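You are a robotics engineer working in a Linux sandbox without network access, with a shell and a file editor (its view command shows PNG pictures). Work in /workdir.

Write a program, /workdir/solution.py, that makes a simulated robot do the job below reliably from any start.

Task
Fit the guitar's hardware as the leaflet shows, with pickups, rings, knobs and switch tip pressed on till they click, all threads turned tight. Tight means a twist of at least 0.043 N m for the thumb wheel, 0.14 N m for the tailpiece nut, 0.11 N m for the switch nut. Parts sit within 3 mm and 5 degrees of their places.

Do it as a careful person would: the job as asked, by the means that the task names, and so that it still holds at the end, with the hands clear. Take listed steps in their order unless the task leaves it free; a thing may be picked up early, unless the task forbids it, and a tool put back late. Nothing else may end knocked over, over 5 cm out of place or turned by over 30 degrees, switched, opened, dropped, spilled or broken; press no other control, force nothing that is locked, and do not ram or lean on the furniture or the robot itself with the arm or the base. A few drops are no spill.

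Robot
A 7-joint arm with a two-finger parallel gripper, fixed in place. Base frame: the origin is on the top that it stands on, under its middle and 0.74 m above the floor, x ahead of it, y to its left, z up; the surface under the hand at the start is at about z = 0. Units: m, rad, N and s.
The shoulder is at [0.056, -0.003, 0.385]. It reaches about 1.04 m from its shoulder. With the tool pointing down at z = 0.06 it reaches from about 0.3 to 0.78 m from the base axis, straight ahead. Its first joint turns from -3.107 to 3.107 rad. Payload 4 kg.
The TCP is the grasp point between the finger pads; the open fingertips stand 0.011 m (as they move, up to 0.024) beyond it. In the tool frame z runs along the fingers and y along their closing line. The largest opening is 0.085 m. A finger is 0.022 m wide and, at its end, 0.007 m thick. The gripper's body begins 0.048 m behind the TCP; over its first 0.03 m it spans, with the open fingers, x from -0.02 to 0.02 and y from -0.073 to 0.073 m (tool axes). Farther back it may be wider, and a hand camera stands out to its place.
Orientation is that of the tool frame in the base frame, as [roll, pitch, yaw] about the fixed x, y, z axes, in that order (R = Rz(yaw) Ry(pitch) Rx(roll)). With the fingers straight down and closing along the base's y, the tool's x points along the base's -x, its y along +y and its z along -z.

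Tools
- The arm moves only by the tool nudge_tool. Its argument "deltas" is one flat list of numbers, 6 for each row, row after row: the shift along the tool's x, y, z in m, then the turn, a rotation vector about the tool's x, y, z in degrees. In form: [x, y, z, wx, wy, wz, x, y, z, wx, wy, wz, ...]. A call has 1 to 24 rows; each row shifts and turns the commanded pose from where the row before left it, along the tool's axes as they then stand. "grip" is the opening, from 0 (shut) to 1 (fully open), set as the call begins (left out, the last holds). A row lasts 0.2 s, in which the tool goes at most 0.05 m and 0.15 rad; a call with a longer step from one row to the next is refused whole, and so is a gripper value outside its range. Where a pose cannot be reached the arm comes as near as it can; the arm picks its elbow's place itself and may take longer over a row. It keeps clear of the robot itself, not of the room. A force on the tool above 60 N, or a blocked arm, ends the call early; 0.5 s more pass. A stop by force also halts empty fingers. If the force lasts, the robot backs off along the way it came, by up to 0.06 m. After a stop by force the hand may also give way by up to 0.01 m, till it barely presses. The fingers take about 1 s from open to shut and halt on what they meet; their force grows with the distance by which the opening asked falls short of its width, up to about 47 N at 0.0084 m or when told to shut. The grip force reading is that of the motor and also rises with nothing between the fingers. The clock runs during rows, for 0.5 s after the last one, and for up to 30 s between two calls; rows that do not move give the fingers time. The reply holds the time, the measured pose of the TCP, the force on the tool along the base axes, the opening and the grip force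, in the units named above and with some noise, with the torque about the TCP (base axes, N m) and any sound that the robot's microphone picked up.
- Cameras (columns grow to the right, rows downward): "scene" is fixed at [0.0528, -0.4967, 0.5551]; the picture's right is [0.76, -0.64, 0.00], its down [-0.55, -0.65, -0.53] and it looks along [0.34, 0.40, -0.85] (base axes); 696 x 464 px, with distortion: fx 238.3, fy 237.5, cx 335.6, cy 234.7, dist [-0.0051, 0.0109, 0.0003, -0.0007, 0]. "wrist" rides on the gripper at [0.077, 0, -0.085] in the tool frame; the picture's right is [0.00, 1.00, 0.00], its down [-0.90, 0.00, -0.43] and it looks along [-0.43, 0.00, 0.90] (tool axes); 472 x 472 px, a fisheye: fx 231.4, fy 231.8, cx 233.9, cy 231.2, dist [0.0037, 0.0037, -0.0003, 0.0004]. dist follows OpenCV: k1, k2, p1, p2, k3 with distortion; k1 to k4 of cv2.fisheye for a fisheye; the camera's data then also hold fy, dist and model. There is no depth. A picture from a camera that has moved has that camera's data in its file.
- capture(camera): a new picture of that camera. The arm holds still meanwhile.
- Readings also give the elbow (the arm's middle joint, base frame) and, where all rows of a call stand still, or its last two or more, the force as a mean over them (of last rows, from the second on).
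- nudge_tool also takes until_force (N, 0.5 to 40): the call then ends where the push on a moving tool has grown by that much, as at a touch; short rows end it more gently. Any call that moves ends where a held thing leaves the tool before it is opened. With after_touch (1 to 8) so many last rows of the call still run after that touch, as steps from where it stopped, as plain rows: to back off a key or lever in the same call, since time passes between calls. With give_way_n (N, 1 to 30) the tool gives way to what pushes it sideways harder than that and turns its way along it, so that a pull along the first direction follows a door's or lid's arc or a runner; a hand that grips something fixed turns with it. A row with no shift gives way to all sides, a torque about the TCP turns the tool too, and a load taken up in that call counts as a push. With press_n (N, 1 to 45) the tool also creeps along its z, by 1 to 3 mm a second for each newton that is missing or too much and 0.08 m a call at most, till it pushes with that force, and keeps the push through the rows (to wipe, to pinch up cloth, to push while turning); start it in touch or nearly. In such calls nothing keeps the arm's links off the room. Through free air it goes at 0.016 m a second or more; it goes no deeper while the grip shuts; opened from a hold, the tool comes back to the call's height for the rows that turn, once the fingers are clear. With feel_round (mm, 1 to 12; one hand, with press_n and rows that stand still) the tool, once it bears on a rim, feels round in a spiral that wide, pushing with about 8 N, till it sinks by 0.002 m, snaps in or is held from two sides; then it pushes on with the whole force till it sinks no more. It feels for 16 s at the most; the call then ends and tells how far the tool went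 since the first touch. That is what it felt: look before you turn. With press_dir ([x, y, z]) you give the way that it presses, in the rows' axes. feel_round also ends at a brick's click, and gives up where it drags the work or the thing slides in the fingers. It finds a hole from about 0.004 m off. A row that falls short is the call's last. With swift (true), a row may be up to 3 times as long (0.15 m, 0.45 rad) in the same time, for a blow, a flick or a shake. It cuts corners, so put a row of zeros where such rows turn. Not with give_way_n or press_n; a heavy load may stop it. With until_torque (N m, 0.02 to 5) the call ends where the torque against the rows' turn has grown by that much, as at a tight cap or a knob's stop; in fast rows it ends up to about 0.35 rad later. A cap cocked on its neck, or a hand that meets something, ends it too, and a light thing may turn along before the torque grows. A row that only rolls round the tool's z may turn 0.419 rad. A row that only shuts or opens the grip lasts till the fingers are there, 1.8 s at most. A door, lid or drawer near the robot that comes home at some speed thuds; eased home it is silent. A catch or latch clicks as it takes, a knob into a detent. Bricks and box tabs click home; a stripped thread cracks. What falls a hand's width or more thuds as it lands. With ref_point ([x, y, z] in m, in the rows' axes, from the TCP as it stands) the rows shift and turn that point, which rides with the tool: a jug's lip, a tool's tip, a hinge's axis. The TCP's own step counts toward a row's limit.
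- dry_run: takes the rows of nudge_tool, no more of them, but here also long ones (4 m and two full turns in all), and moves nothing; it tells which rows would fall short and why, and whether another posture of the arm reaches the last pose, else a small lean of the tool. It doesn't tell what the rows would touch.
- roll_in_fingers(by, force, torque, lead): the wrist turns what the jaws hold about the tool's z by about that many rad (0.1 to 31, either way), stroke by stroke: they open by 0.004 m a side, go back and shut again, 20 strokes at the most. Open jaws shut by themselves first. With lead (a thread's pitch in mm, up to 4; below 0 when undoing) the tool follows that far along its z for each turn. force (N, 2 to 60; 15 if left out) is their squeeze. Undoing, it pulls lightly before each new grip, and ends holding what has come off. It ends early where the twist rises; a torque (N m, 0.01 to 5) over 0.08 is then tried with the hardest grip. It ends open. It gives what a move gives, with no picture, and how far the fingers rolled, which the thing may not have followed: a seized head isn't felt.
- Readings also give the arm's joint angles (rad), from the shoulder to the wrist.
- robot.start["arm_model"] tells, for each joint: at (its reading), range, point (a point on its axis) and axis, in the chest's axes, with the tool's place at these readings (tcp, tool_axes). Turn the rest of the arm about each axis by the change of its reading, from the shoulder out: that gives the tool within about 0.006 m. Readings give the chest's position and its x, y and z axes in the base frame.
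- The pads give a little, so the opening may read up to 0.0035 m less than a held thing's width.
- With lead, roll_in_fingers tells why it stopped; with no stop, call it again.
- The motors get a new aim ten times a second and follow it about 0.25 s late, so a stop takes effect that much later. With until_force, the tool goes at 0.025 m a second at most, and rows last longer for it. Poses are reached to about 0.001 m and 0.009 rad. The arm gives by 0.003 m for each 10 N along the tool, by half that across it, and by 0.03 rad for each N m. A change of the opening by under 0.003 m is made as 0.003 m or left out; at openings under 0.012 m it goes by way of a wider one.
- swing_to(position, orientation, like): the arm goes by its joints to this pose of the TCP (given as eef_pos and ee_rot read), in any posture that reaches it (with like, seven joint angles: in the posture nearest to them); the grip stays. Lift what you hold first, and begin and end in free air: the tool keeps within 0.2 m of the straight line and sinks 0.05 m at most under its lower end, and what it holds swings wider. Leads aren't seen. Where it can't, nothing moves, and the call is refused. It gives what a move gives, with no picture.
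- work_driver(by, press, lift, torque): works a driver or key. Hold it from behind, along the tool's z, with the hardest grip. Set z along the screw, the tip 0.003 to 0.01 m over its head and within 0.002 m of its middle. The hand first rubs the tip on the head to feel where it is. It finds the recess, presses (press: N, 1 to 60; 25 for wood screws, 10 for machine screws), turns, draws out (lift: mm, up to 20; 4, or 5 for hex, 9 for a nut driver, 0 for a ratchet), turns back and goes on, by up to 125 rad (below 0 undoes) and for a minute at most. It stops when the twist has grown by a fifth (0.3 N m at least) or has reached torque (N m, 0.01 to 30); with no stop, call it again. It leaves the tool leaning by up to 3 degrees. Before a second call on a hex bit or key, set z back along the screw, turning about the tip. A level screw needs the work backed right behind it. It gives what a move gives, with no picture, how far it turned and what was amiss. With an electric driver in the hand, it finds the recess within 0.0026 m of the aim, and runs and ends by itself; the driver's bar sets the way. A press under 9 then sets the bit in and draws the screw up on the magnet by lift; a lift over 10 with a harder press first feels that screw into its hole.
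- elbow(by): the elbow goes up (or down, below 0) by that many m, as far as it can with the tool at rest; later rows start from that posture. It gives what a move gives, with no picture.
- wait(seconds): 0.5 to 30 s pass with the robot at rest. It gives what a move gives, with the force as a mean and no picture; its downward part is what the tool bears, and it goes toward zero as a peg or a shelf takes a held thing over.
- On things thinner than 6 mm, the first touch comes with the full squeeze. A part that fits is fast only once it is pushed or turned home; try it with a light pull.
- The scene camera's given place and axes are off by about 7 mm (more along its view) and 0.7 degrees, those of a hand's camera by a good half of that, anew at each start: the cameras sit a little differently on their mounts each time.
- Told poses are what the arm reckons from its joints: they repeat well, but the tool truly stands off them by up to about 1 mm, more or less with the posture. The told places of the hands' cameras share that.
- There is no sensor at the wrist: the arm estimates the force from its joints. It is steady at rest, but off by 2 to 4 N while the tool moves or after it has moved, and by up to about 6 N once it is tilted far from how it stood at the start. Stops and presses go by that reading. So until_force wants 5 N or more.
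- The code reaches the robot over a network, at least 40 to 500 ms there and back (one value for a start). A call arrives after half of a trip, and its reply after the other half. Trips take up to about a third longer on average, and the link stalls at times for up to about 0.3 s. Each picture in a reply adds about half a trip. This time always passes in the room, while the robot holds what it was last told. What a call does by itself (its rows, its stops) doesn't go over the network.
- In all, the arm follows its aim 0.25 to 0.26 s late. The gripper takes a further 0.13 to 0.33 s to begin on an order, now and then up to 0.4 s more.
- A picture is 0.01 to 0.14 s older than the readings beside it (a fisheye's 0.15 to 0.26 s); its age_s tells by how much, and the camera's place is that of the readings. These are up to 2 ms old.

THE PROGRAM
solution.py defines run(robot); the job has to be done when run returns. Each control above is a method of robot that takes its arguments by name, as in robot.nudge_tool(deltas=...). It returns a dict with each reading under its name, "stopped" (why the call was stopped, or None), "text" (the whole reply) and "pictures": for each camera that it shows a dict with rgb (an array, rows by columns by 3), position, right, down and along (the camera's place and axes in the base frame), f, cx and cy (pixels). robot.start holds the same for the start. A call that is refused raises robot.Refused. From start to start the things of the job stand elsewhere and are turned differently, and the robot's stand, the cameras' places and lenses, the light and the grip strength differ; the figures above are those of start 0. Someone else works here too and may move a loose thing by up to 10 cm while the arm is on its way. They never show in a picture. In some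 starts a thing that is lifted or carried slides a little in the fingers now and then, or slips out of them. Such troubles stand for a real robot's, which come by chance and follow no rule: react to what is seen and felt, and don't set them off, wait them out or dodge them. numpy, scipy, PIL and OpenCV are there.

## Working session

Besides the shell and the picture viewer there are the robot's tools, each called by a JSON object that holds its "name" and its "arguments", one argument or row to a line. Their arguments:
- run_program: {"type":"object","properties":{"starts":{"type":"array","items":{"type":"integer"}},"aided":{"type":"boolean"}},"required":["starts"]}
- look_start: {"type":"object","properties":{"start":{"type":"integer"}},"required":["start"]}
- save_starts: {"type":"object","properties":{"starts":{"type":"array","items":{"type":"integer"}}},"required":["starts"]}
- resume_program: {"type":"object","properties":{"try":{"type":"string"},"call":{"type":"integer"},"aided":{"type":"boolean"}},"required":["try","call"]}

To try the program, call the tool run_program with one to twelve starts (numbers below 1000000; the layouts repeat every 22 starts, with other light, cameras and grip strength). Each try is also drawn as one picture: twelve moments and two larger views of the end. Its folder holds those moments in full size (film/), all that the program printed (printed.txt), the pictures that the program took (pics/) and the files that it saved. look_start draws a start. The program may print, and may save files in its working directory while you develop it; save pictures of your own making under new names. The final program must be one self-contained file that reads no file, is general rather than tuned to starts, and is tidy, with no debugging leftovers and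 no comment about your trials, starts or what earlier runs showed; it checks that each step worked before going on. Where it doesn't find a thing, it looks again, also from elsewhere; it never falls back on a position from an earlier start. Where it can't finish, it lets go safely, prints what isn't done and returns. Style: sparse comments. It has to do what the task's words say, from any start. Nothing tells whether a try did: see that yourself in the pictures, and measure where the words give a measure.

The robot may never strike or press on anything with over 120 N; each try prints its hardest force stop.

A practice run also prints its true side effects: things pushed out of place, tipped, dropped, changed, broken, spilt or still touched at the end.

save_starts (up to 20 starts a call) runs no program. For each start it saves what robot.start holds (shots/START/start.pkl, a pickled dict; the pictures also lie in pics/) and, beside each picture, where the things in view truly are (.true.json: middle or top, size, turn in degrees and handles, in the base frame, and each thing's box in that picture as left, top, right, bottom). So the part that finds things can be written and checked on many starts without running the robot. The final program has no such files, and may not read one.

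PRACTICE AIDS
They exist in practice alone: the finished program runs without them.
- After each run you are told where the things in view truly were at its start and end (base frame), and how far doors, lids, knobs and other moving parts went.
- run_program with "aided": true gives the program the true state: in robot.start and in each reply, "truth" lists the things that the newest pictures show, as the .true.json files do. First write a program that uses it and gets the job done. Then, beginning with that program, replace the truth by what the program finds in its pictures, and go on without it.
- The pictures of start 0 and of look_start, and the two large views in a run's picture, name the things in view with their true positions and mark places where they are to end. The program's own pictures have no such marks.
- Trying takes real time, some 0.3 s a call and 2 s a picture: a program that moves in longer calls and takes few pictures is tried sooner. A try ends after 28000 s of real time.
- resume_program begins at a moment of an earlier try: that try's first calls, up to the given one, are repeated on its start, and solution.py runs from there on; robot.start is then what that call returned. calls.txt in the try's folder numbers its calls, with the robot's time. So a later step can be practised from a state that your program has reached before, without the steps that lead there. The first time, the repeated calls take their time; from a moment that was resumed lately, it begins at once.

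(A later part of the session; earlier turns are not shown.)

```bash
cd /workdir && wc -l src/*.py && cat src/a_base.py src/b_arm.py src/c_view.py
```

```text
   85 src/a_base.py
  151 src/b_arm.py
   82 src/c_view.py
  134 src/d_guitar.py
  120 src/e_parts.py
  118 src/f_room.py
  263 src/g_vision.py
  101 src/h_pilot.py
   86 src/i_scout.py
  377 src/j_fitter.py
 1517 total
"""Fits the hardware of an electric guitar. Lengths are in mm, angles in rad."""
import math
from collections import namedtuple
from dataclasses import dataclass, replace
from functools import cached_property, lru_cache
from itertools import product

import cv2
import numpy as np
from scipy import ndimage
from scipy.interpolate import CubicSpline
from scipy.optimize import least_squares
from scipy.spatial.transform import Rotation

PI = math.pi
UP = np.array([0.0, 0.0, 1.0])
FLIP = np.diag([-1.0, 1.0, -1.0])


class Trouble(Exception):
    """A step did not go as planned."""


class Refusal(Trouble):
    """A move was not begun."""


class Lost(Trouble):
    """A part is not where it was thought to be."""

    def __init__(self, part):
        super().__init__(f"the {part.kind.name} is not where it should be")
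        self.part = part


def vec(*values):
    return np.array(values, float)


def wrap(angle, period=2 * PI):
    return (angle + period / 2) % period - period / 2


def rotation(vector):
    return cv2.Rodrigues(np.array(vector, float))[0]


def rotvec(matrix):
    return Rotation.from_matrix(matrix).as_rotvec()


def spin(yaw):
    c, s = math.cos(yaw), math.sin(yaw)
    return np.array([[c, -s, 0], [s, c, 0], [0, 0, 1.0]])


def heading(yaw):
    return vec(math.cos(yaw), math.sin(yaw), 0)


def bearing(direction):
    return math.atan2(direction[1], direction[0])


def at_height(point, z):
    return vec(point[0], point[1], z)


def apart(a, b):
    return math.hypot(a[0] - b[0], a[1] - b[1])


def pointing(yaw, lean=0.0):
    """Tool axes. Yaw runs from the camera to the fingers; a lean lowers the camera."""
    return spin(yaw) @ rotation([0, -lean, 0]) @ FLIP


def attitude(axes):
    """The yaw and the lean of tool axes."""
    return bearing(axes[:, 1]) - PI / 2, math.atan2(-axes[2, 0], -axes[2, 2])


def overhang(opening):
    """How far the fingertips stand beyond the TCP."""
    return np.interp(opening, [0, 12, 25, 40, 60, 85], [23.8, 24.4, 23.9, 22.4, 18.7, 10.9])
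class Chain:
    """The arm's kinematics."""

    def __init__(self, start):
        model, chest = start["arm_model"], np.array(start["chest axes"]).T
        origin = np.array(start["chest position"])
        self.at, self.limits = np.array(model["at"]), np.array(model["range"])
        self.points = (np.array(model["point"]) @ chest.T + origin) * 1000
        self.axes = np.array(model["axis"]) @ chest.T
        self.axes /= np.linalg.norm(self.axes, axis=1, keepdims=True)
        self.tcp = (chest @ np.array(model["tcp"]) + origin) * 1000
        self.tool = rotation(rotvec(chest @ np.array(model["tool_axes"]).T))
        self.shoulder = at_height(self.points[0], self.points[1][2])
        self.hand = np.linalg.norm(self.tcp - self.points[5])

    def forward(self, joints):
        turn, shift, points, axes = np.eye(3), np.zeros(3), [], []
        for point, axis, angle in zip(self.points, self.axes, joints - self.at):
            points.append(turn @ point + shift)
            axes.append(turn @ axis)
            step = rotation(axes[-1] * angle)
            turn, shift = step @ turn, step @ (shift - points[-1]) + points[-1]
        return turn @ self.tcp + shift, turn @ self.tool, np.array(points), np.array(axes)

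    def polar(self, tcp, axes):
        """The wrist's radius and bearing about the first joint, and the hand's angles."""
        wrist = tcp - self.hand * axes[:, 2] - self.shoulder
        yaw, lean = attitude(axes)
        return vec(math.hypot(*wrist[:2]), bearing(wrist), tcp[2], wrap(yaw - bearing(wrist) - PI), lean)

    def from_polar(self, radius, azimuth, z, roll, lean):
        axes = pointing(roll + azimuth + PI, lean)
        return at_height(self.shoulder + radius * heading(azimuth) + self.hand * axes[:, 2], z), axes

    def span(self, tcp, axes):
        return np.linalg.norm(tcp - self.hand * axes[:, 2] - self.shoulder)

    def posture(self, tcp, axes):
        """Joint angles with the elbow up, or None if the pose is not well within reach."""
        if not 250 < self.span(tcp, axes) < 710:
            return None
        _, azimuth, _, roll, _ = self.polar(tcp, axes)
        joints = vec(azimuth, 0.3, 0, 1.9, 0, 0.95, roll)
        for _ in range(30):
            place, turn, points, hinges = self.forward(joints)
            error = np.r_[tcp - place, 300 * rotvec(axes @ turn.T)]
            if np.linalg.norm(error) < 0.5:
                room = np.minimum(joints - self.limits[:, 0], self.limits[:, 1] - joints)
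                fine = (room > [0.3, 0.1, 0, 0.01, 1.5, 0.1, 0.15]).all() and joints[5] > 0.2
                return joints if fine and abs(roll) < 2.9 else None
            jacobian = np.r_[np.cross(hinges, place - points).T, 300 * hinges.T]
            jacobian[:, 2] = 0
            step = jacobian.T @ np.linalg.solve(jacobian @ jacobian.T + 10 * np.eye(6), error)
            joints = joints + step * min(1, 0.5 / np.abs(step).max())
        return None


class Arm:
    """Moves the tool to poses in the base frame and keeps its latest readings."""

    STILL = [0.0] * 6

    def __init__(self, robot):
        self.robot, self.chain = robot, Chain(robot.start)
        self.mount, self.gains, self.clicked = np.zeros(6), np.ones(3), False
        self.read(robot.start)

    def read(self, reply, keep_aim=False):
        self.text, self.stopped = reply.get("text", ""), reply.get("stopped")
        self.tcp = np.array(reply["eef_pos"]) * 1000
        self.axes = Rotation.from_euler("xyz", reply["ee_rot"]).as_matrix()
        self.opening, self.force = reply["opening"] * 1000, np.array(reply["contact_force"])
        self.joints = np.array(reply["joint angles"])
        self.clicked |= any(sound in self.text for sound in ("snap", "click"))
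        if not keep_aim:
            self.aim = self.tcp, self.axes

    def call(self, name, keep_aim=False, **arguments):
        try:
            self.read(getattr(self.robot, name)(**arguments), keep_aim)
        except self.robot.Refused as refusal:
            raise Refusal(f"{name} was refused: {refusal}") from None

    def send(self, rows, **options):
        self.call("nudge_tool", deltas=[float(value) for row in rows for value in row], **options)

    def is_at(self, tcp, axes, reach=4.0, turn=0.04):
        return np.linalg.norm(self.tcp - tcp) < reach and np.linalg.norm(rotvec(self.axes.T @ axes)) < turn

    def rows(self, goal, goal_axes, step):
        (tcp, axes), rows = self.aim, []
        turn = rotvec(axes.T @ goal_axes)
        count = math.ceil(max(1, np.linalg.norm(goal - tcp) / step, np.linalg.norm(turn) / 0.145))
        for _ in range(min(count, 22)):
            rows.append([*(axes.T @ (goal - self.aim[0]) / count / 1000), *np.degrees(turn / count)])
            tcp, axes = tcp + (goal - self.aim[0]) / count, axes @ rotation(turn / count)
        return rows, (tcp, axes), count <= 22

    def move(self, tcp, axes=None, step=45, rest=0, slack=4.0, **options):
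        """A straight move. Returns False if it ended at a touch that was asked for."""
        axes, last = self.aim[1] if axes is None else axes, False
        while not last:
            rows, end, last = self.rows(tcp, axes, step)
            self.send(rows + [self.STILL] * rest, **options)
            if self.stopped and "until_force" in options:
                return False
            if self.stopped or not self.is_at(*end, slack, slack / 100):
                raise Trouble(f"the hand fell short ({self.stopped})")
            self.aim = end
        return True

    def swing(self, tcp, axes, joints):
        orientation = Rotation.from_matrix(axes).as_euler("xyz")
        self.call("swing_to", position=(tcp / 1000).tolist(), orientation=orientation.tolist(),
                  like=joints.tolist())
        if self.stopped or not self.is_at(tcp, axes):
            raise Trouble(f"the swing fell short ({self.stopped})")
        self.aim = tcp, axes

    def settle(self, tcp, axes):
        """Goes to a pose and takes out what the joints' friction leaves."""
        self.move(tcp, axes, step=20, rest=2)
        for _ in range(5):
            if (apart(self.tcp, tcp) < 0.35 and abs(self.tcp[2] - tcp[2]) < 0.7
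                    and np.linalg.norm(rotvec(self.axes.T @ axes)) < 0.008):
                break
            self.aim = self.tcp, self.axes
            self.move(tcp, axes, rest=2)
        self.aim = self.tcp, self.axes

    def lower(self, z, step=2.0):
        """Goes straight down to this height, or until the hand meets something."""
        return self.move(at_height(self.aim[0], z), step=step, slack=6, until_force=6)

    def lift(self, height):
        """Goes straight up, whatever the hand was last told."""
        self.aim = self.tcp, self.axes
        self.send(self.rows(self.tcp + height * UP, self.axes, 8)[0])

    def push(self, force, **options):
        self.send([self.STILL] * 4, press_n=force, press_dir=(-self.axes[2]).tolist(), **options)

    def grip(self, opening):
        aim = self.aim
        self.send([self.STILL], grip=float(np.clip(opening / 85, 0, 1)))
        self.aim = aim

    def look(self):
        self.call("wait", keep_aim=True, seconds=0.5)
        picture = self.robot.capture(camera="wrist")["pictures"]["wrist"]
        return View(picture, self.opening, self.mount, self.gains)
def edge_field(rgb):
    """Edges as unit vectors at twice their normals' angles, fading where they are faint."""
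    dx, dy = (cv2.Scharr(rgb, -1, *order) / 32 for order in ((1, 0), (0, 1)))
    energy = (dx * dx + dy * dy).mean(2)
    scale = 2 * cv2.GaussianBlur(energy, None, 1.5) + 3 * np.median(energy[energy > 0.01]) + 4
    field = np.dstack([(dx * dx - dy * dy).mean(2), 2 * (dx * dy).mean(2)]) / scale[..., None]
    return field / np.sqrt(np.linalg.norm(field, axis=2, keepdims=True) + 0.1)


class View:
    """A picture of the hand's fisheye camera; mount corrects the camera's told pose."""

    def __init__(self, picture, opening, mount, gains):
        self.rgb, self.opening = np.asarray(picture["rgb"], np.float32) * np.float32(gains), opening
        self.told = (np.array(picture["position"]) * 1000,
                     np.array([picture["right"], picture["down"], picture["along"]], float))
        self.focal = vec(picture["f"], picture.get("fy", picture["f"]))
        self.centre = vec(picture["cx"], picture["cy"])
        self.bend = np.r_[np.array(picture["dist"], float)[3::-1], 1]
        self.remount(mount)

    @cached_property
    def edges(self):
        field = edge_field(self.rgb)
        return cv2.GaussianBlur(field, None, 1.3), field

    def remount(self, mount):
        place, axes = self.told
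        self.place, self.axes = place + axes.T @ mount[:3], rotation(mount[3:] / 1000) @ axes

    def pixels(self, points):
        local = (points - self.place) @ self.axes.T
        radius = np.hypot(local[..., 0], local[..., 1]) + 1e-9
        angle = np.arctan2(radius, local[..., 2])
        scale = angle * np.polyval(self.bend, angle ** 2) / radius
        return local[..., :2] * scale[..., None] * self.focal + self.centre

    def rays(self, pixels):
        flat = (pixels - self.centre) / self.focal
        radius = angle = np.linalg.norm(flat, axis=-1, keepdims=True) + 1e-9
        for _ in range(3):
            angle = radius / np.polyval(self.bend, angle ** 2)
        return np.concatenate([flat / radius * np.sin(angle), np.cos(angle)], -1) @ self.axes

    def ground(self, pixels, z):
        rays = self.rays(pixels)
        return self.place + rays * (z - self.place[2]) / rays[..., 2:]

    def shows(self, pixels):
        """Which pixels lie in the lens circle and clear of the fingers."""
        x, y = pixels[..., 0] - self.centre[0], pixels[..., 1] - self.centre[1]
        between = (np.abs(x) < self.opening - 35) & (y < 100)
        return (np.hypot(x, y) < 226) & ((y < 15) | between)

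    def sample(self, pixels, layer=None):
        layer = self.rgb if layer is None else layer
        return cv2.remap(layer, pixels.astype(np.float32), None, cv2.INTER_LINEAR)

    def plan(self, points):
        """The colours at a grid of points, and which of them are in view."""
        pixels = self.pixels(points)
        return self.sample(pixels), self.shows(pixels)


def grid(centre, half, step, z=0.0):
    x, y = np.meshgrid(*(np.arange(-half, half + step / 2, step) + c for c in centre[:2]))
    return np.dstack([x, y, np.full_like(x, z)])


def blueness(rgb):
    return (rgb[..., 2] - rgb[..., 0]) / (rgb[..., 2] + rgb[..., 0] + 10)


def white_balance(views):
    """Gains that make the table, the commonest dull colour, a neutral mid grey."""
    colours = np.concatenate([rgb[shown] for rgb, shown in
                              (view.plan(grid(view.place, 350, 7.0)) for view in views)])
    colours = colours[(colours.min(1) > 60) & (colours.max(1) < 230) & (np.abs(blueness(colours)) < 0.15)]
    grey = np.median(colours, 0)
    for _ in range(3):
        grey = np.median(colours[np.abs(blueness(colours) - blueness(grey)) < 0.04], 0)
    return np.float32(125 / grey)
```

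```bash
cd /workdir && cat src/d_guitar.py src/e_parts.py src/f_room.py
```

```text
# The guitar's own frame: origin in the neck cavity, x across the body, y toward the tail.
TOP = 43.2
OUTLINE = vec((-36, -69), (-74, -71), (-104, -54), (-112, -13), (-106, 26), (-111, 62), (-128, 99),
              (-140, 136), (-149, 174), (-148, 211), (-139, 248), (-112, 279), (-79, 296), (-42, 303),
              (1, 303), (38, 299), (74, 290), (109, 268), (133, 240), (145, 201), (143, 166), (132, 127),
              (116, 93), (107, 56), (108, 14), (119, -21), (125, -57), (107, -94), (71, -99), (34, -83))
EDGE_RADIUS = 4.0
CAVITY, CAVITIES = (71.5, 39.5), (0.0, 96.0)


def rectangle(length, width):
    return vec((-1, -1), (1, -1), (1, 1), (-1, 1)) * [length / 2, width / 2]


def spot_guitar(views):
    """The rough pose (x, y, yaw) of the blue body, or None."""
    step, points = 5.0, grid((250, 0), 900, 5.0, TOP)
    votes = np.full(points.shape[:2], -2, np.float32)
    for view in views:
        rgb, shown = view.plan(points)
        votes = np.maximum(votes, np.where(shown, np.clip((blueness(rgb) - 0.11) / 0.08, -1, 1), -2))
    votes[votes < -1] = 0
    best = 0.0, None
    for yaw in np.radians(np.arange(0, 360, 3)):
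        def cells(shape):
            return np.round((shape @ spin(yaw)[:2, :2].T / step + 70) * 16).astype(np.int32)
        body = cv2.fillPoly(np.zeros((141, 141), np.uint8), [cells(OUTLINE)], 1, shift=4)
        pattern = 2.0 * body - cv2.dilate(body, np.ones((11, 11)))
        for y in CAVITIES:
            cv2.fillPoly(pattern, [cells(rectangle(*CAVITY) + [0, y])], -4, shift=4)
        match = cv2.filter2D(votes, -1, pattern / np.abs(pattern).sum(), borderType=cv2.BORDER_CONSTANT)
        _, score, _, (column, row) = cv2.minMaxLoc(match)
        best = max(best, (score, (*points[row, column, :2], wrap(yaw))), key=lambda pair: pair[0])
    return vec(*best[1]) if best[0] > 0.55 else None


def placed(pose, points):
    """Points of a frame at pose (x, y, yaw), in the base frame."""
    return points @ spin(pose[2]).T + [pose[0], pose[1], 0]


def cavity_rims(cavities):
    """Points on the cavities' rims, with normals that point into the blue."""
    length, width = CAVITY
    rows = []
    for y in cavities:
        for s in (-1, 1):
            rows += [(t * length, y + s * width / 2, TOP, 0, s, 0) for t in np.linspace(-0.4, 0.4, 11)]
            rows += [(s * length / 2, y + t * width, TOP, s, 0, 0) for t in np.linspace(-0.35, 0.35, 7)]
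    return np.hsplit(np.array(rows).reshape(-1, 6), 2)


def blue_edges(view, points, normals, reach):
    """Where the blue begins near each point: indices, pixels and normals in the picture."""
    pixels = view.pixels(points)
    along = view.pixels(points + np.cross(normals, UP)) - pixels
    across = along[:, ::-1] * [1, -1] / np.linalg.norm(along, axis=1, keepdims=True)
    across *= np.sign(((view.pixels(points + normals) - pixels) * across).sum(1))[:, None]
    offsets = np.arange(-reach - 3, reach + 3.1, 0.5)
    rgb = view.sample(pixels[:, None] + offsets[:, None] * across[:, None])
    blue = rgb[..., 2] - rgb[..., 0]
    level = ndimage.uniform_filter1d(np.maximum(blue, 0), 4, axis=1)
    best = np.argmax(level[:, 9:-3] - 1.5 * level[:, 3:-9], axis=1) + 6
    window = np.take_along_axis(blue, best[:, None] + np.arange(-6, 7), 1)
    low, high = window[:, :2].mean(1), window[:, -2:].mean(1)
    share = (window[:, 1:-1] - low[:, None]) / np.maximum(high - low, 1)[:, None]
    found = pixels + (offsets[best] + 2.75 - share.sum(1) / 2)[:, None] * across
    good = np.flatnonzero((high > 22) & (low < 0.35 * high) & view.shows(found) & (rgb.max((1, 2)) < 250))
    return good, found[good], across[good]


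class Guitar:
    """Keeps track of the guitar's pose (x, y, yaw) by the edges of its blue top."""

    def __init__(self, pose):
        self.pose, self.cavities = pose, list(CAVITIES)
        curve = CubicSpline(np.arange(len(OUTLINE)), np.c_[OUTLINE, np.full(len(OUTLINE), TOP)])
        steps = np.arange(0.5, len(OUTLINE) - 1.5, 0.2)
        self.edge, self.inward = curve(steps), np.cross(curve(steps, 1), UP)
        self.inward /= np.linalg.norm(self.inward, axis=1, keepdims=True)

    def place(self, x, y, z=TOP):
        return placed(self.pose, vec(x, y, z))

    def local(self, points):
        return (points - at_height(self.pose, 0)) @ spin(self.pose[2])

    def skyline(self, view):
        """The rounded edge as this view sees it from over the body: indices and points."""
        sight = self.local(view.place) - self.edge
        angle = np.arctan2((sight * self.inward).sum(1), sight[:, 2])
        seen = np.flatnonzero((angle > 0.1) & (angle < 0.75))
        return seen, (self.edge + self.inward * EDGE_RADIUS * np.tan(angle / 2)[:, None])[seen]

    def fit(self, views, mount=None, reaches=(12, 5, 2)):
        """Refines the pose, and the camera's mount if given. Returns the share of edges that agree."""
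        share = 0.0
        for reach in reaches:
            sightings, expected = [], 0
            for view in views:
                points, normals = cavity_rims(self.cavities)
                if mount is None:
                    seen, skyline = self.skyline(view)
                    points, normals = np.r_[points, skyline], np.r_[normals, self.inward[seen]]
                expected += view.shows(view.pixels(placed(self.pose, points))).sum()
                good, pixels, across = blue_edges(view, placed(self.pose, points),
                                                  normals @ spin(self.pose[2]).T, reach)
                sightings.append((view, points[good], pixels, across))
            if sum(len(sighting[1]) for sighting in sightings) < 30:
                return 0.0

            def misses(state):
                for view in views if mount is not None else ():
                    view.remount(state[3:])
                return np.concatenate([((view.pixels(placed(state, points)) - pixels) * across).sum(1)
                                       for view, points, pixels, across in sightings])

            state = self.pose if mount is None else np.r_[self.pose, mount]
            state = least_squares(misses, state, loss="soft_l1", f_scale=0.3, x_scale="jac").x
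            self.pose, share = state[:3], (np.abs(misses(state)) < 0.8).sum() / expected
            if mount is not None:
                mount[:] = state[3:]
        return share

    def trace_edge(self, views):
        """Moves the stored edge onto the one that is seen."""
        shifts = [[] for _ in self.edge]
        for view in views:
            seen, skyline = self.skyline(view)
            good, pixels, _ = blue_edges(view, placed(self.pose, skyline),
                                         self.inward[seen] @ spin(self.pose[2]).T, 4)
            for index, gap in zip(seen[good], self.local(view.ground(pixels, TOP)) - skyline[good]):
                shifts[index].append(gap @ self.inward[index])
        self.edge += self.inward * vec(*(np.median(shift) if shift else 0 for shift in shifts))[:, None]
PAD = 11.0  # half of a finger's width


@dataclass(frozen=True)
class Kind:
    """A kind of part. Catch, rest and home are heights of its underside over the guitar's top."""

    name: str
    size: tuple
    hold: float  # the fingertips' height over its underside
    catch: float  # where it stops if it misses its seat
    rest: float
    home: float
    straddle: float = 0.0  # the opening at which the fingertips meet its top
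    thread: float = 0.0  # rad from rest to home
    twist: float = 0.0  # N m, with a margin
    squeeze: float = 9.0

    @property
    def round(self):
        return self.size[0] == self.size[1]

    @property
    def engaged(self):
        return max(self.rest, self.catch - 3)

    @property
    def clicks(self):
        return self.home < self.rest and not self.thread


WHEEL = Kind("thumb wheel", (19, 19, 6), -2.3, 22, 6.8, 3.8, straddle=10, thread=25, twist=0.1)
TAILPIECE = Kind("tailpiece", (18, 102, 12), 3, 19.5, -0.2, -0.2)
CAP = Kind("tailpiece nut", (20, 20, 13), 1.5, 19.5, 17.3, 12.3, thread=37.5, twist=0.2)
BRIDGE = Kind("bridge", (14, 88, 12), 2, 22, 9.8, 9.8)
SILVER_PICKUP = Kind("silver pickup", (38, 70, 26), 16, 0, -12.2, -13.8)
BLACK_PICKUP = replace(SILVER_PICKUP, name="black pickup")
RING = Kind("pickup ring", (47, 90, 8), 4, 12, 0.8, -0.2, straddle=41.5, squeeze=3.5)
PLATE = Kind("switch plate", (36, 36, 4), -1, 12, -0.2, -0.2, straddle=17)
SWITCH_NUT = Kind("switch nut", (21, 21, 8), 1.5, 27.5, 13.8, 3.8, straddle=15, thread=37.5, twist=0.17)
TIP = Kind("switch tip", (12, 12, 19), 4, 27.5, 20, 19)
GOLD_KNOB = Kind("gold knob", (25, 25, 16), 3, 12.5, 2.8, 1.8)
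BLACK_KNOB = replace(GOLD_KNOB, name="black knob")
RAIL = Kind("parts rail", (45, 200, 8), 0, 0, 0, 0)

# The leaflet's steps, with their places in the guitar's frame.
Job = namedtuple("Job", "kind x y")
JOBS = [Job(WHEEL, 37, 150), Job(WHEEL, -37, 150), Job(TAILPIECE, 0, 202),
        Job(CAP, 41, 202), Job(CAP, -41, 202), Job(BRIDGE, 0, 150),
        Job(SILVER_PICKUP, 0, 0), Job(BLACK_PICKUP, 0, 96), Job(RING, 0, 0), Job(RING, 0, 96),
        Job(PLATE, 80, -48), Job(SWITCH_NUT, 80, -48), Job(TIP, 80, -48),
        Job(GOLD_KNOB, -88, 82), Job(GOLD_KNOB, -107.5, 138),
        Job(BLACK_KNOB, -114, 196), Job(BLACK_KNOB, -92, 252)]


def prism(place, yaw, size, top, corner=0.0, bottom=-50.0, run=0.0):
    """An upright solid with rounded corners; its -x face recedes by run for each mm of height."""
    return place[0], place[1], yaw, size[0] / 2, size[1] / 2, corner, bottom, top, run


def cylinder(place, diameter, top):
    return prism(place, 0, (diameter, diameter), top, diameter / 2)


@dataclass(eq=False)
class Part:
    """The axes run across it, along it, and to the side that is up when it is fitted."""

    kind: Kind
    centre: np.ndarray
    axes: np.ndarray
    score: float = 1.0

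    @property
    def upright(self):
        return self.axes[2, 2] > 0.98

    def extent(self, direction):
        """Half of its size along a direction."""
        shares = np.abs(direction @ self.axes) * self.kind.size / 2
        return math.hypot(*shares[:2]) + shares[2] if self.kind.round else shares.sum()

    @property
    def bottom(self):
        return self.centre[2] - self.extent(UP)

    def corners(self):
        return self.centre + vec(*product((-0.5, 0, 0.5), repeat=3)) * self.kind.size @ self.axes.T

    def solid(self):
        yaw = bearing(self.axes[:, 0 if self.upright else 2])
        size = 2 * self.extent(heading(yaw)), 2 * self.extent(heading(yaw + PI / 2))
        corner = min(size) / 2 if self.kind.round and self.upright else 0
        return prism(self.centre, yaw, size, self.centre[2] + self.extent(UP), corner)


def seated(job, guitar, height, yaw=PI / 2):
    """The job's part on the guitar with its underside at this height."""
    centre = guitar.place(job.x, job.y, TOP + height + job.kind.size[2] / 2)
    return Part(job.kind, centre, spin(guitar.pose[2] + yaw))


class Grasp(namedtuple("Grasp", "offset turn width")):
    """A part's centre and axes in the tool's frame, and the width between the fingers."""

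    @classmethod
    def of(cls, part, tcp, axes, width):
        return cls(axes.T @ (part.centre - tcp), axes.T @ part.axes, width)

    def pose(self, part):
        axes = part.axes @ self.turn.T
        return part.centre - axes @ self.offset, axes


def grip_pose(point, axes, width, low):
    """The tool's pose that grips a width at a point with the fingers' lowest corner at height low."""
    lean, drop = attitude(axes)[1], point[2] - low
    inset = min(PAD, max(drop, 1) / (2 * abs(math.sin(lean)) + 1e-9))
    depth = (drop - inset * abs(math.sin(lean))) / math.cos(lean)
    return point - axes @ vec(math.copysign(PAD - inset, lean), 0, overhang(width) - depth), axes
CAMERA = vec(77, 0, -85)
STAND_UP = (193, 420, 265)  # the leaflet and the plan, each on its sloping stand


def block(x, y, z, step, margin):
    """Rows of (x, y, z, margin) on the faces of a box."""
    lines = [np.linspace(*ends, math.ceil(abs(ends[1] - ends[0]) / step) + 1) for ends in (x, y, z)]
    points = np.stack(np.meshgrid(*lines), -1).reshape(-1, 3)
    points = points[(points[..., None] == vec(x, y, z)).any((1, 2))]
    return np.c_[points, np.full(len(points), margin)]


@lru_cache(None)
def hand_shape(opening):
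    """The gripper, its camera and the wrist as points with margins, in the tool's frame."""
    y, tip = opening / 2, overhang(opening)
    half = np.vstack([block((-PAD, PAD), (y, y + 7), (tip - 10, tip), 3.7, 0),
                      block((-PAD, PAD), (y, y + 11.5), (tip - 22, tip - 16), 5.5, 0),
                      block((-PAD, PAD), (y, y + 15), (tip - 38, tip - 28), 7.5, 0.5),
                      block((-13, 13), (y + 3, y + 31), (tip - 58, tip - 46), 9, 2),
                      block((-18, 18), (y + 1, y + 12), (-60, tip - 40), 9, 2),
                      block((-18, 18), (12, max(60, y + 28)), (-87, -58), 12, 3),
                      block((-28, 28), (0, 40), (-140, -65), 14, 4),
                      block((42, 100), (0, 20), (-120, -72), 14, 4),
                      block((-62, -40), (0, 20), (-145, -95), 20, 5),
                      block((45, 80), (0, 42), (-195, -160), 20, 6)])
    wrist = [(0, 0, z, 49) for z in range(-345, -150, 30)]
    return np.vstack([half, half * [1, -1, 1, 1], wrist])


def gaps(points, solids):
    """The level distance from each point to each solid's side, below zero within it."""
    x, y, yaw, half_x, half_y, corner, _, _, run = solids.T
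    dx, dy = points[:, :1] - x, points[:, 1:2] - y
    along, across = dx * np.cos(yaw) + dy * np.sin(yaw), dy * np.cos(yaw) - dx * np.sin(yaw)
    along = np.maximum(along, run * points[:, 2:3] - along) - half_x + corner
    across = np.abs(across) - half_y + corner
    return (np.hypot(np.maximum(along, 0), np.maximum(across, 0))
            + np.minimum(np.maximum(along, across), 0) - corner)


def clearance(solids, tcp, axes, opening, load=None):
    """The least level gap, up to 15 mm, between the hand and whatever stands as high as it."""
    shape = hand_shape(round(opening))
    shape = shape if load is None else np.vstack([shape, load])
    points, margins = tcp + shape[:, :3] @ axes.T, shape[:, 3]
    points[:, 2] -= margins + 0.4
    if points[:, 2].min() < 0:
        return -1.0
    solids = solids[solids[:, 7] > points[:, 2].min()]
    solids = solids[gaps(at_height(tcp, 0)[None], solids)[0] < 140 + 350 * math.hypot(*axes[:2, 2])]
    level = points[:, 2:] < solids[:, 7]
    low = level.any(1)
    return np.where(level[low], gaps(points[low], solids) - margins[low, None], 15).min(initial=15)


def hidden(solids, eye, points):
    """Which points a solid hides from the eye."""
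    blocked = np.zeros(len(points), bool)
    if len(points):
        middle = points.mean(0)
        way = middle + np.linspace(0, 1, 8)[:, None] * (eye - middle)
        solids = solids[gaps(way, solids).min(0) < np.linalg.norm(points - middle, axis=1).max() + 25]
    for z in np.geomspace(12, eye[2], 24):
        cut = solids[(solids[:, 6] <= z) & (z <= solids[:, 7])]
        if len(cut):
            share = (z - points[:, 2:]) / (eye[2] - points[:, 2:])
            blocked |= (share[:, 0] > 0) & (gaps(points + share * (eye - points), cut) < 0).any(1)
    return blocked


class Room:
    """What stands on the table, as far as it is known."""

    def __init__(self, shoulder):
        self.guitar, self.rail, self.stand_ups, self.walls = None, None, [], []
        self.loose, self.doubts, self.fitted = [], [], []
        self.mount = [prism((15, 45), 0, (215, 350), 101, bottom=70), cylinder((0, 0), 230, 70),
                      cylinder(shoulder, 110, 450), cylinder((-58, 172), 70, 1500)]

    def on_guitar(self, x, y, size, top, corner=0.0, bottom=-50.0):
        return prism(self.guitar.place(x, y), self.guitar.pose[2], size, top, corner, bottom)

    def neck(self):
        shaft = [self.on_guitar(0, -85.5 - 109 * i, (55 - 2.7 * i, 109), 55.5, bottom=32) for i in range(4)]
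        return shaft + [self.on_guitar(0, -533, (124, 140), 59, bottom=24)]

    def body(self):
        return [self.on_guitar(-2, 194, (298, 222), TOP, 85), self.on_guitar(0, 40, (226, 226), TOP, 25),
                self.on_guitar(78, -40, (100, 122), TOP, 25)]

    def screens(self):
        """The large solids, which may hide a part."""
        return np.array(self.mount + self.stand_ups + self.neck() + self.body())

    def shelves(self):
        """The solids that a part may lie on."""
        solids = [self.on_guitar(0, 110, (335, 455), 3)] + self.body() + self.neck()
        if self.rail is not None:
            solids += [self.rail.solid()]
            solids += [cylinder(self.rail.centre + y * self.rail.axes[:, 1], 13, 16) for y in (-75, -25, 25, 75)]
        return solids

    def supports(self, place):
        """The heights at which a part at this place may lie, from low to high."""
        solids = np.array(self.shelves())
        depths = -gaps(at_height(place, 0)[None], solids)[0]
        floor = solids[(depths > 12) & (solids[:, 6] < 0), 7].max(initial=0)
        return sorted({floor, *solids[(depths > -4) & (solids[:, 7] > floor), 7]})

    def solids(self, without=None):
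        solids = self.mount + self.walls + self.stand_ups
        if self.guitar is not None:
            parts = self.loose + [seated(job, self.guitar, job.kind.home) for job in self.fitted]
            solids += self.shelves() + [part.solid() for part in parts if part is not without]
            solids += [cylinder(self.guitar.place(job.x, job.y), 6, TOP + job.kind.catch)
                       for job in JOBS if job.kind.round and job.kind is not PLATE]
        return np.array(solids)
```

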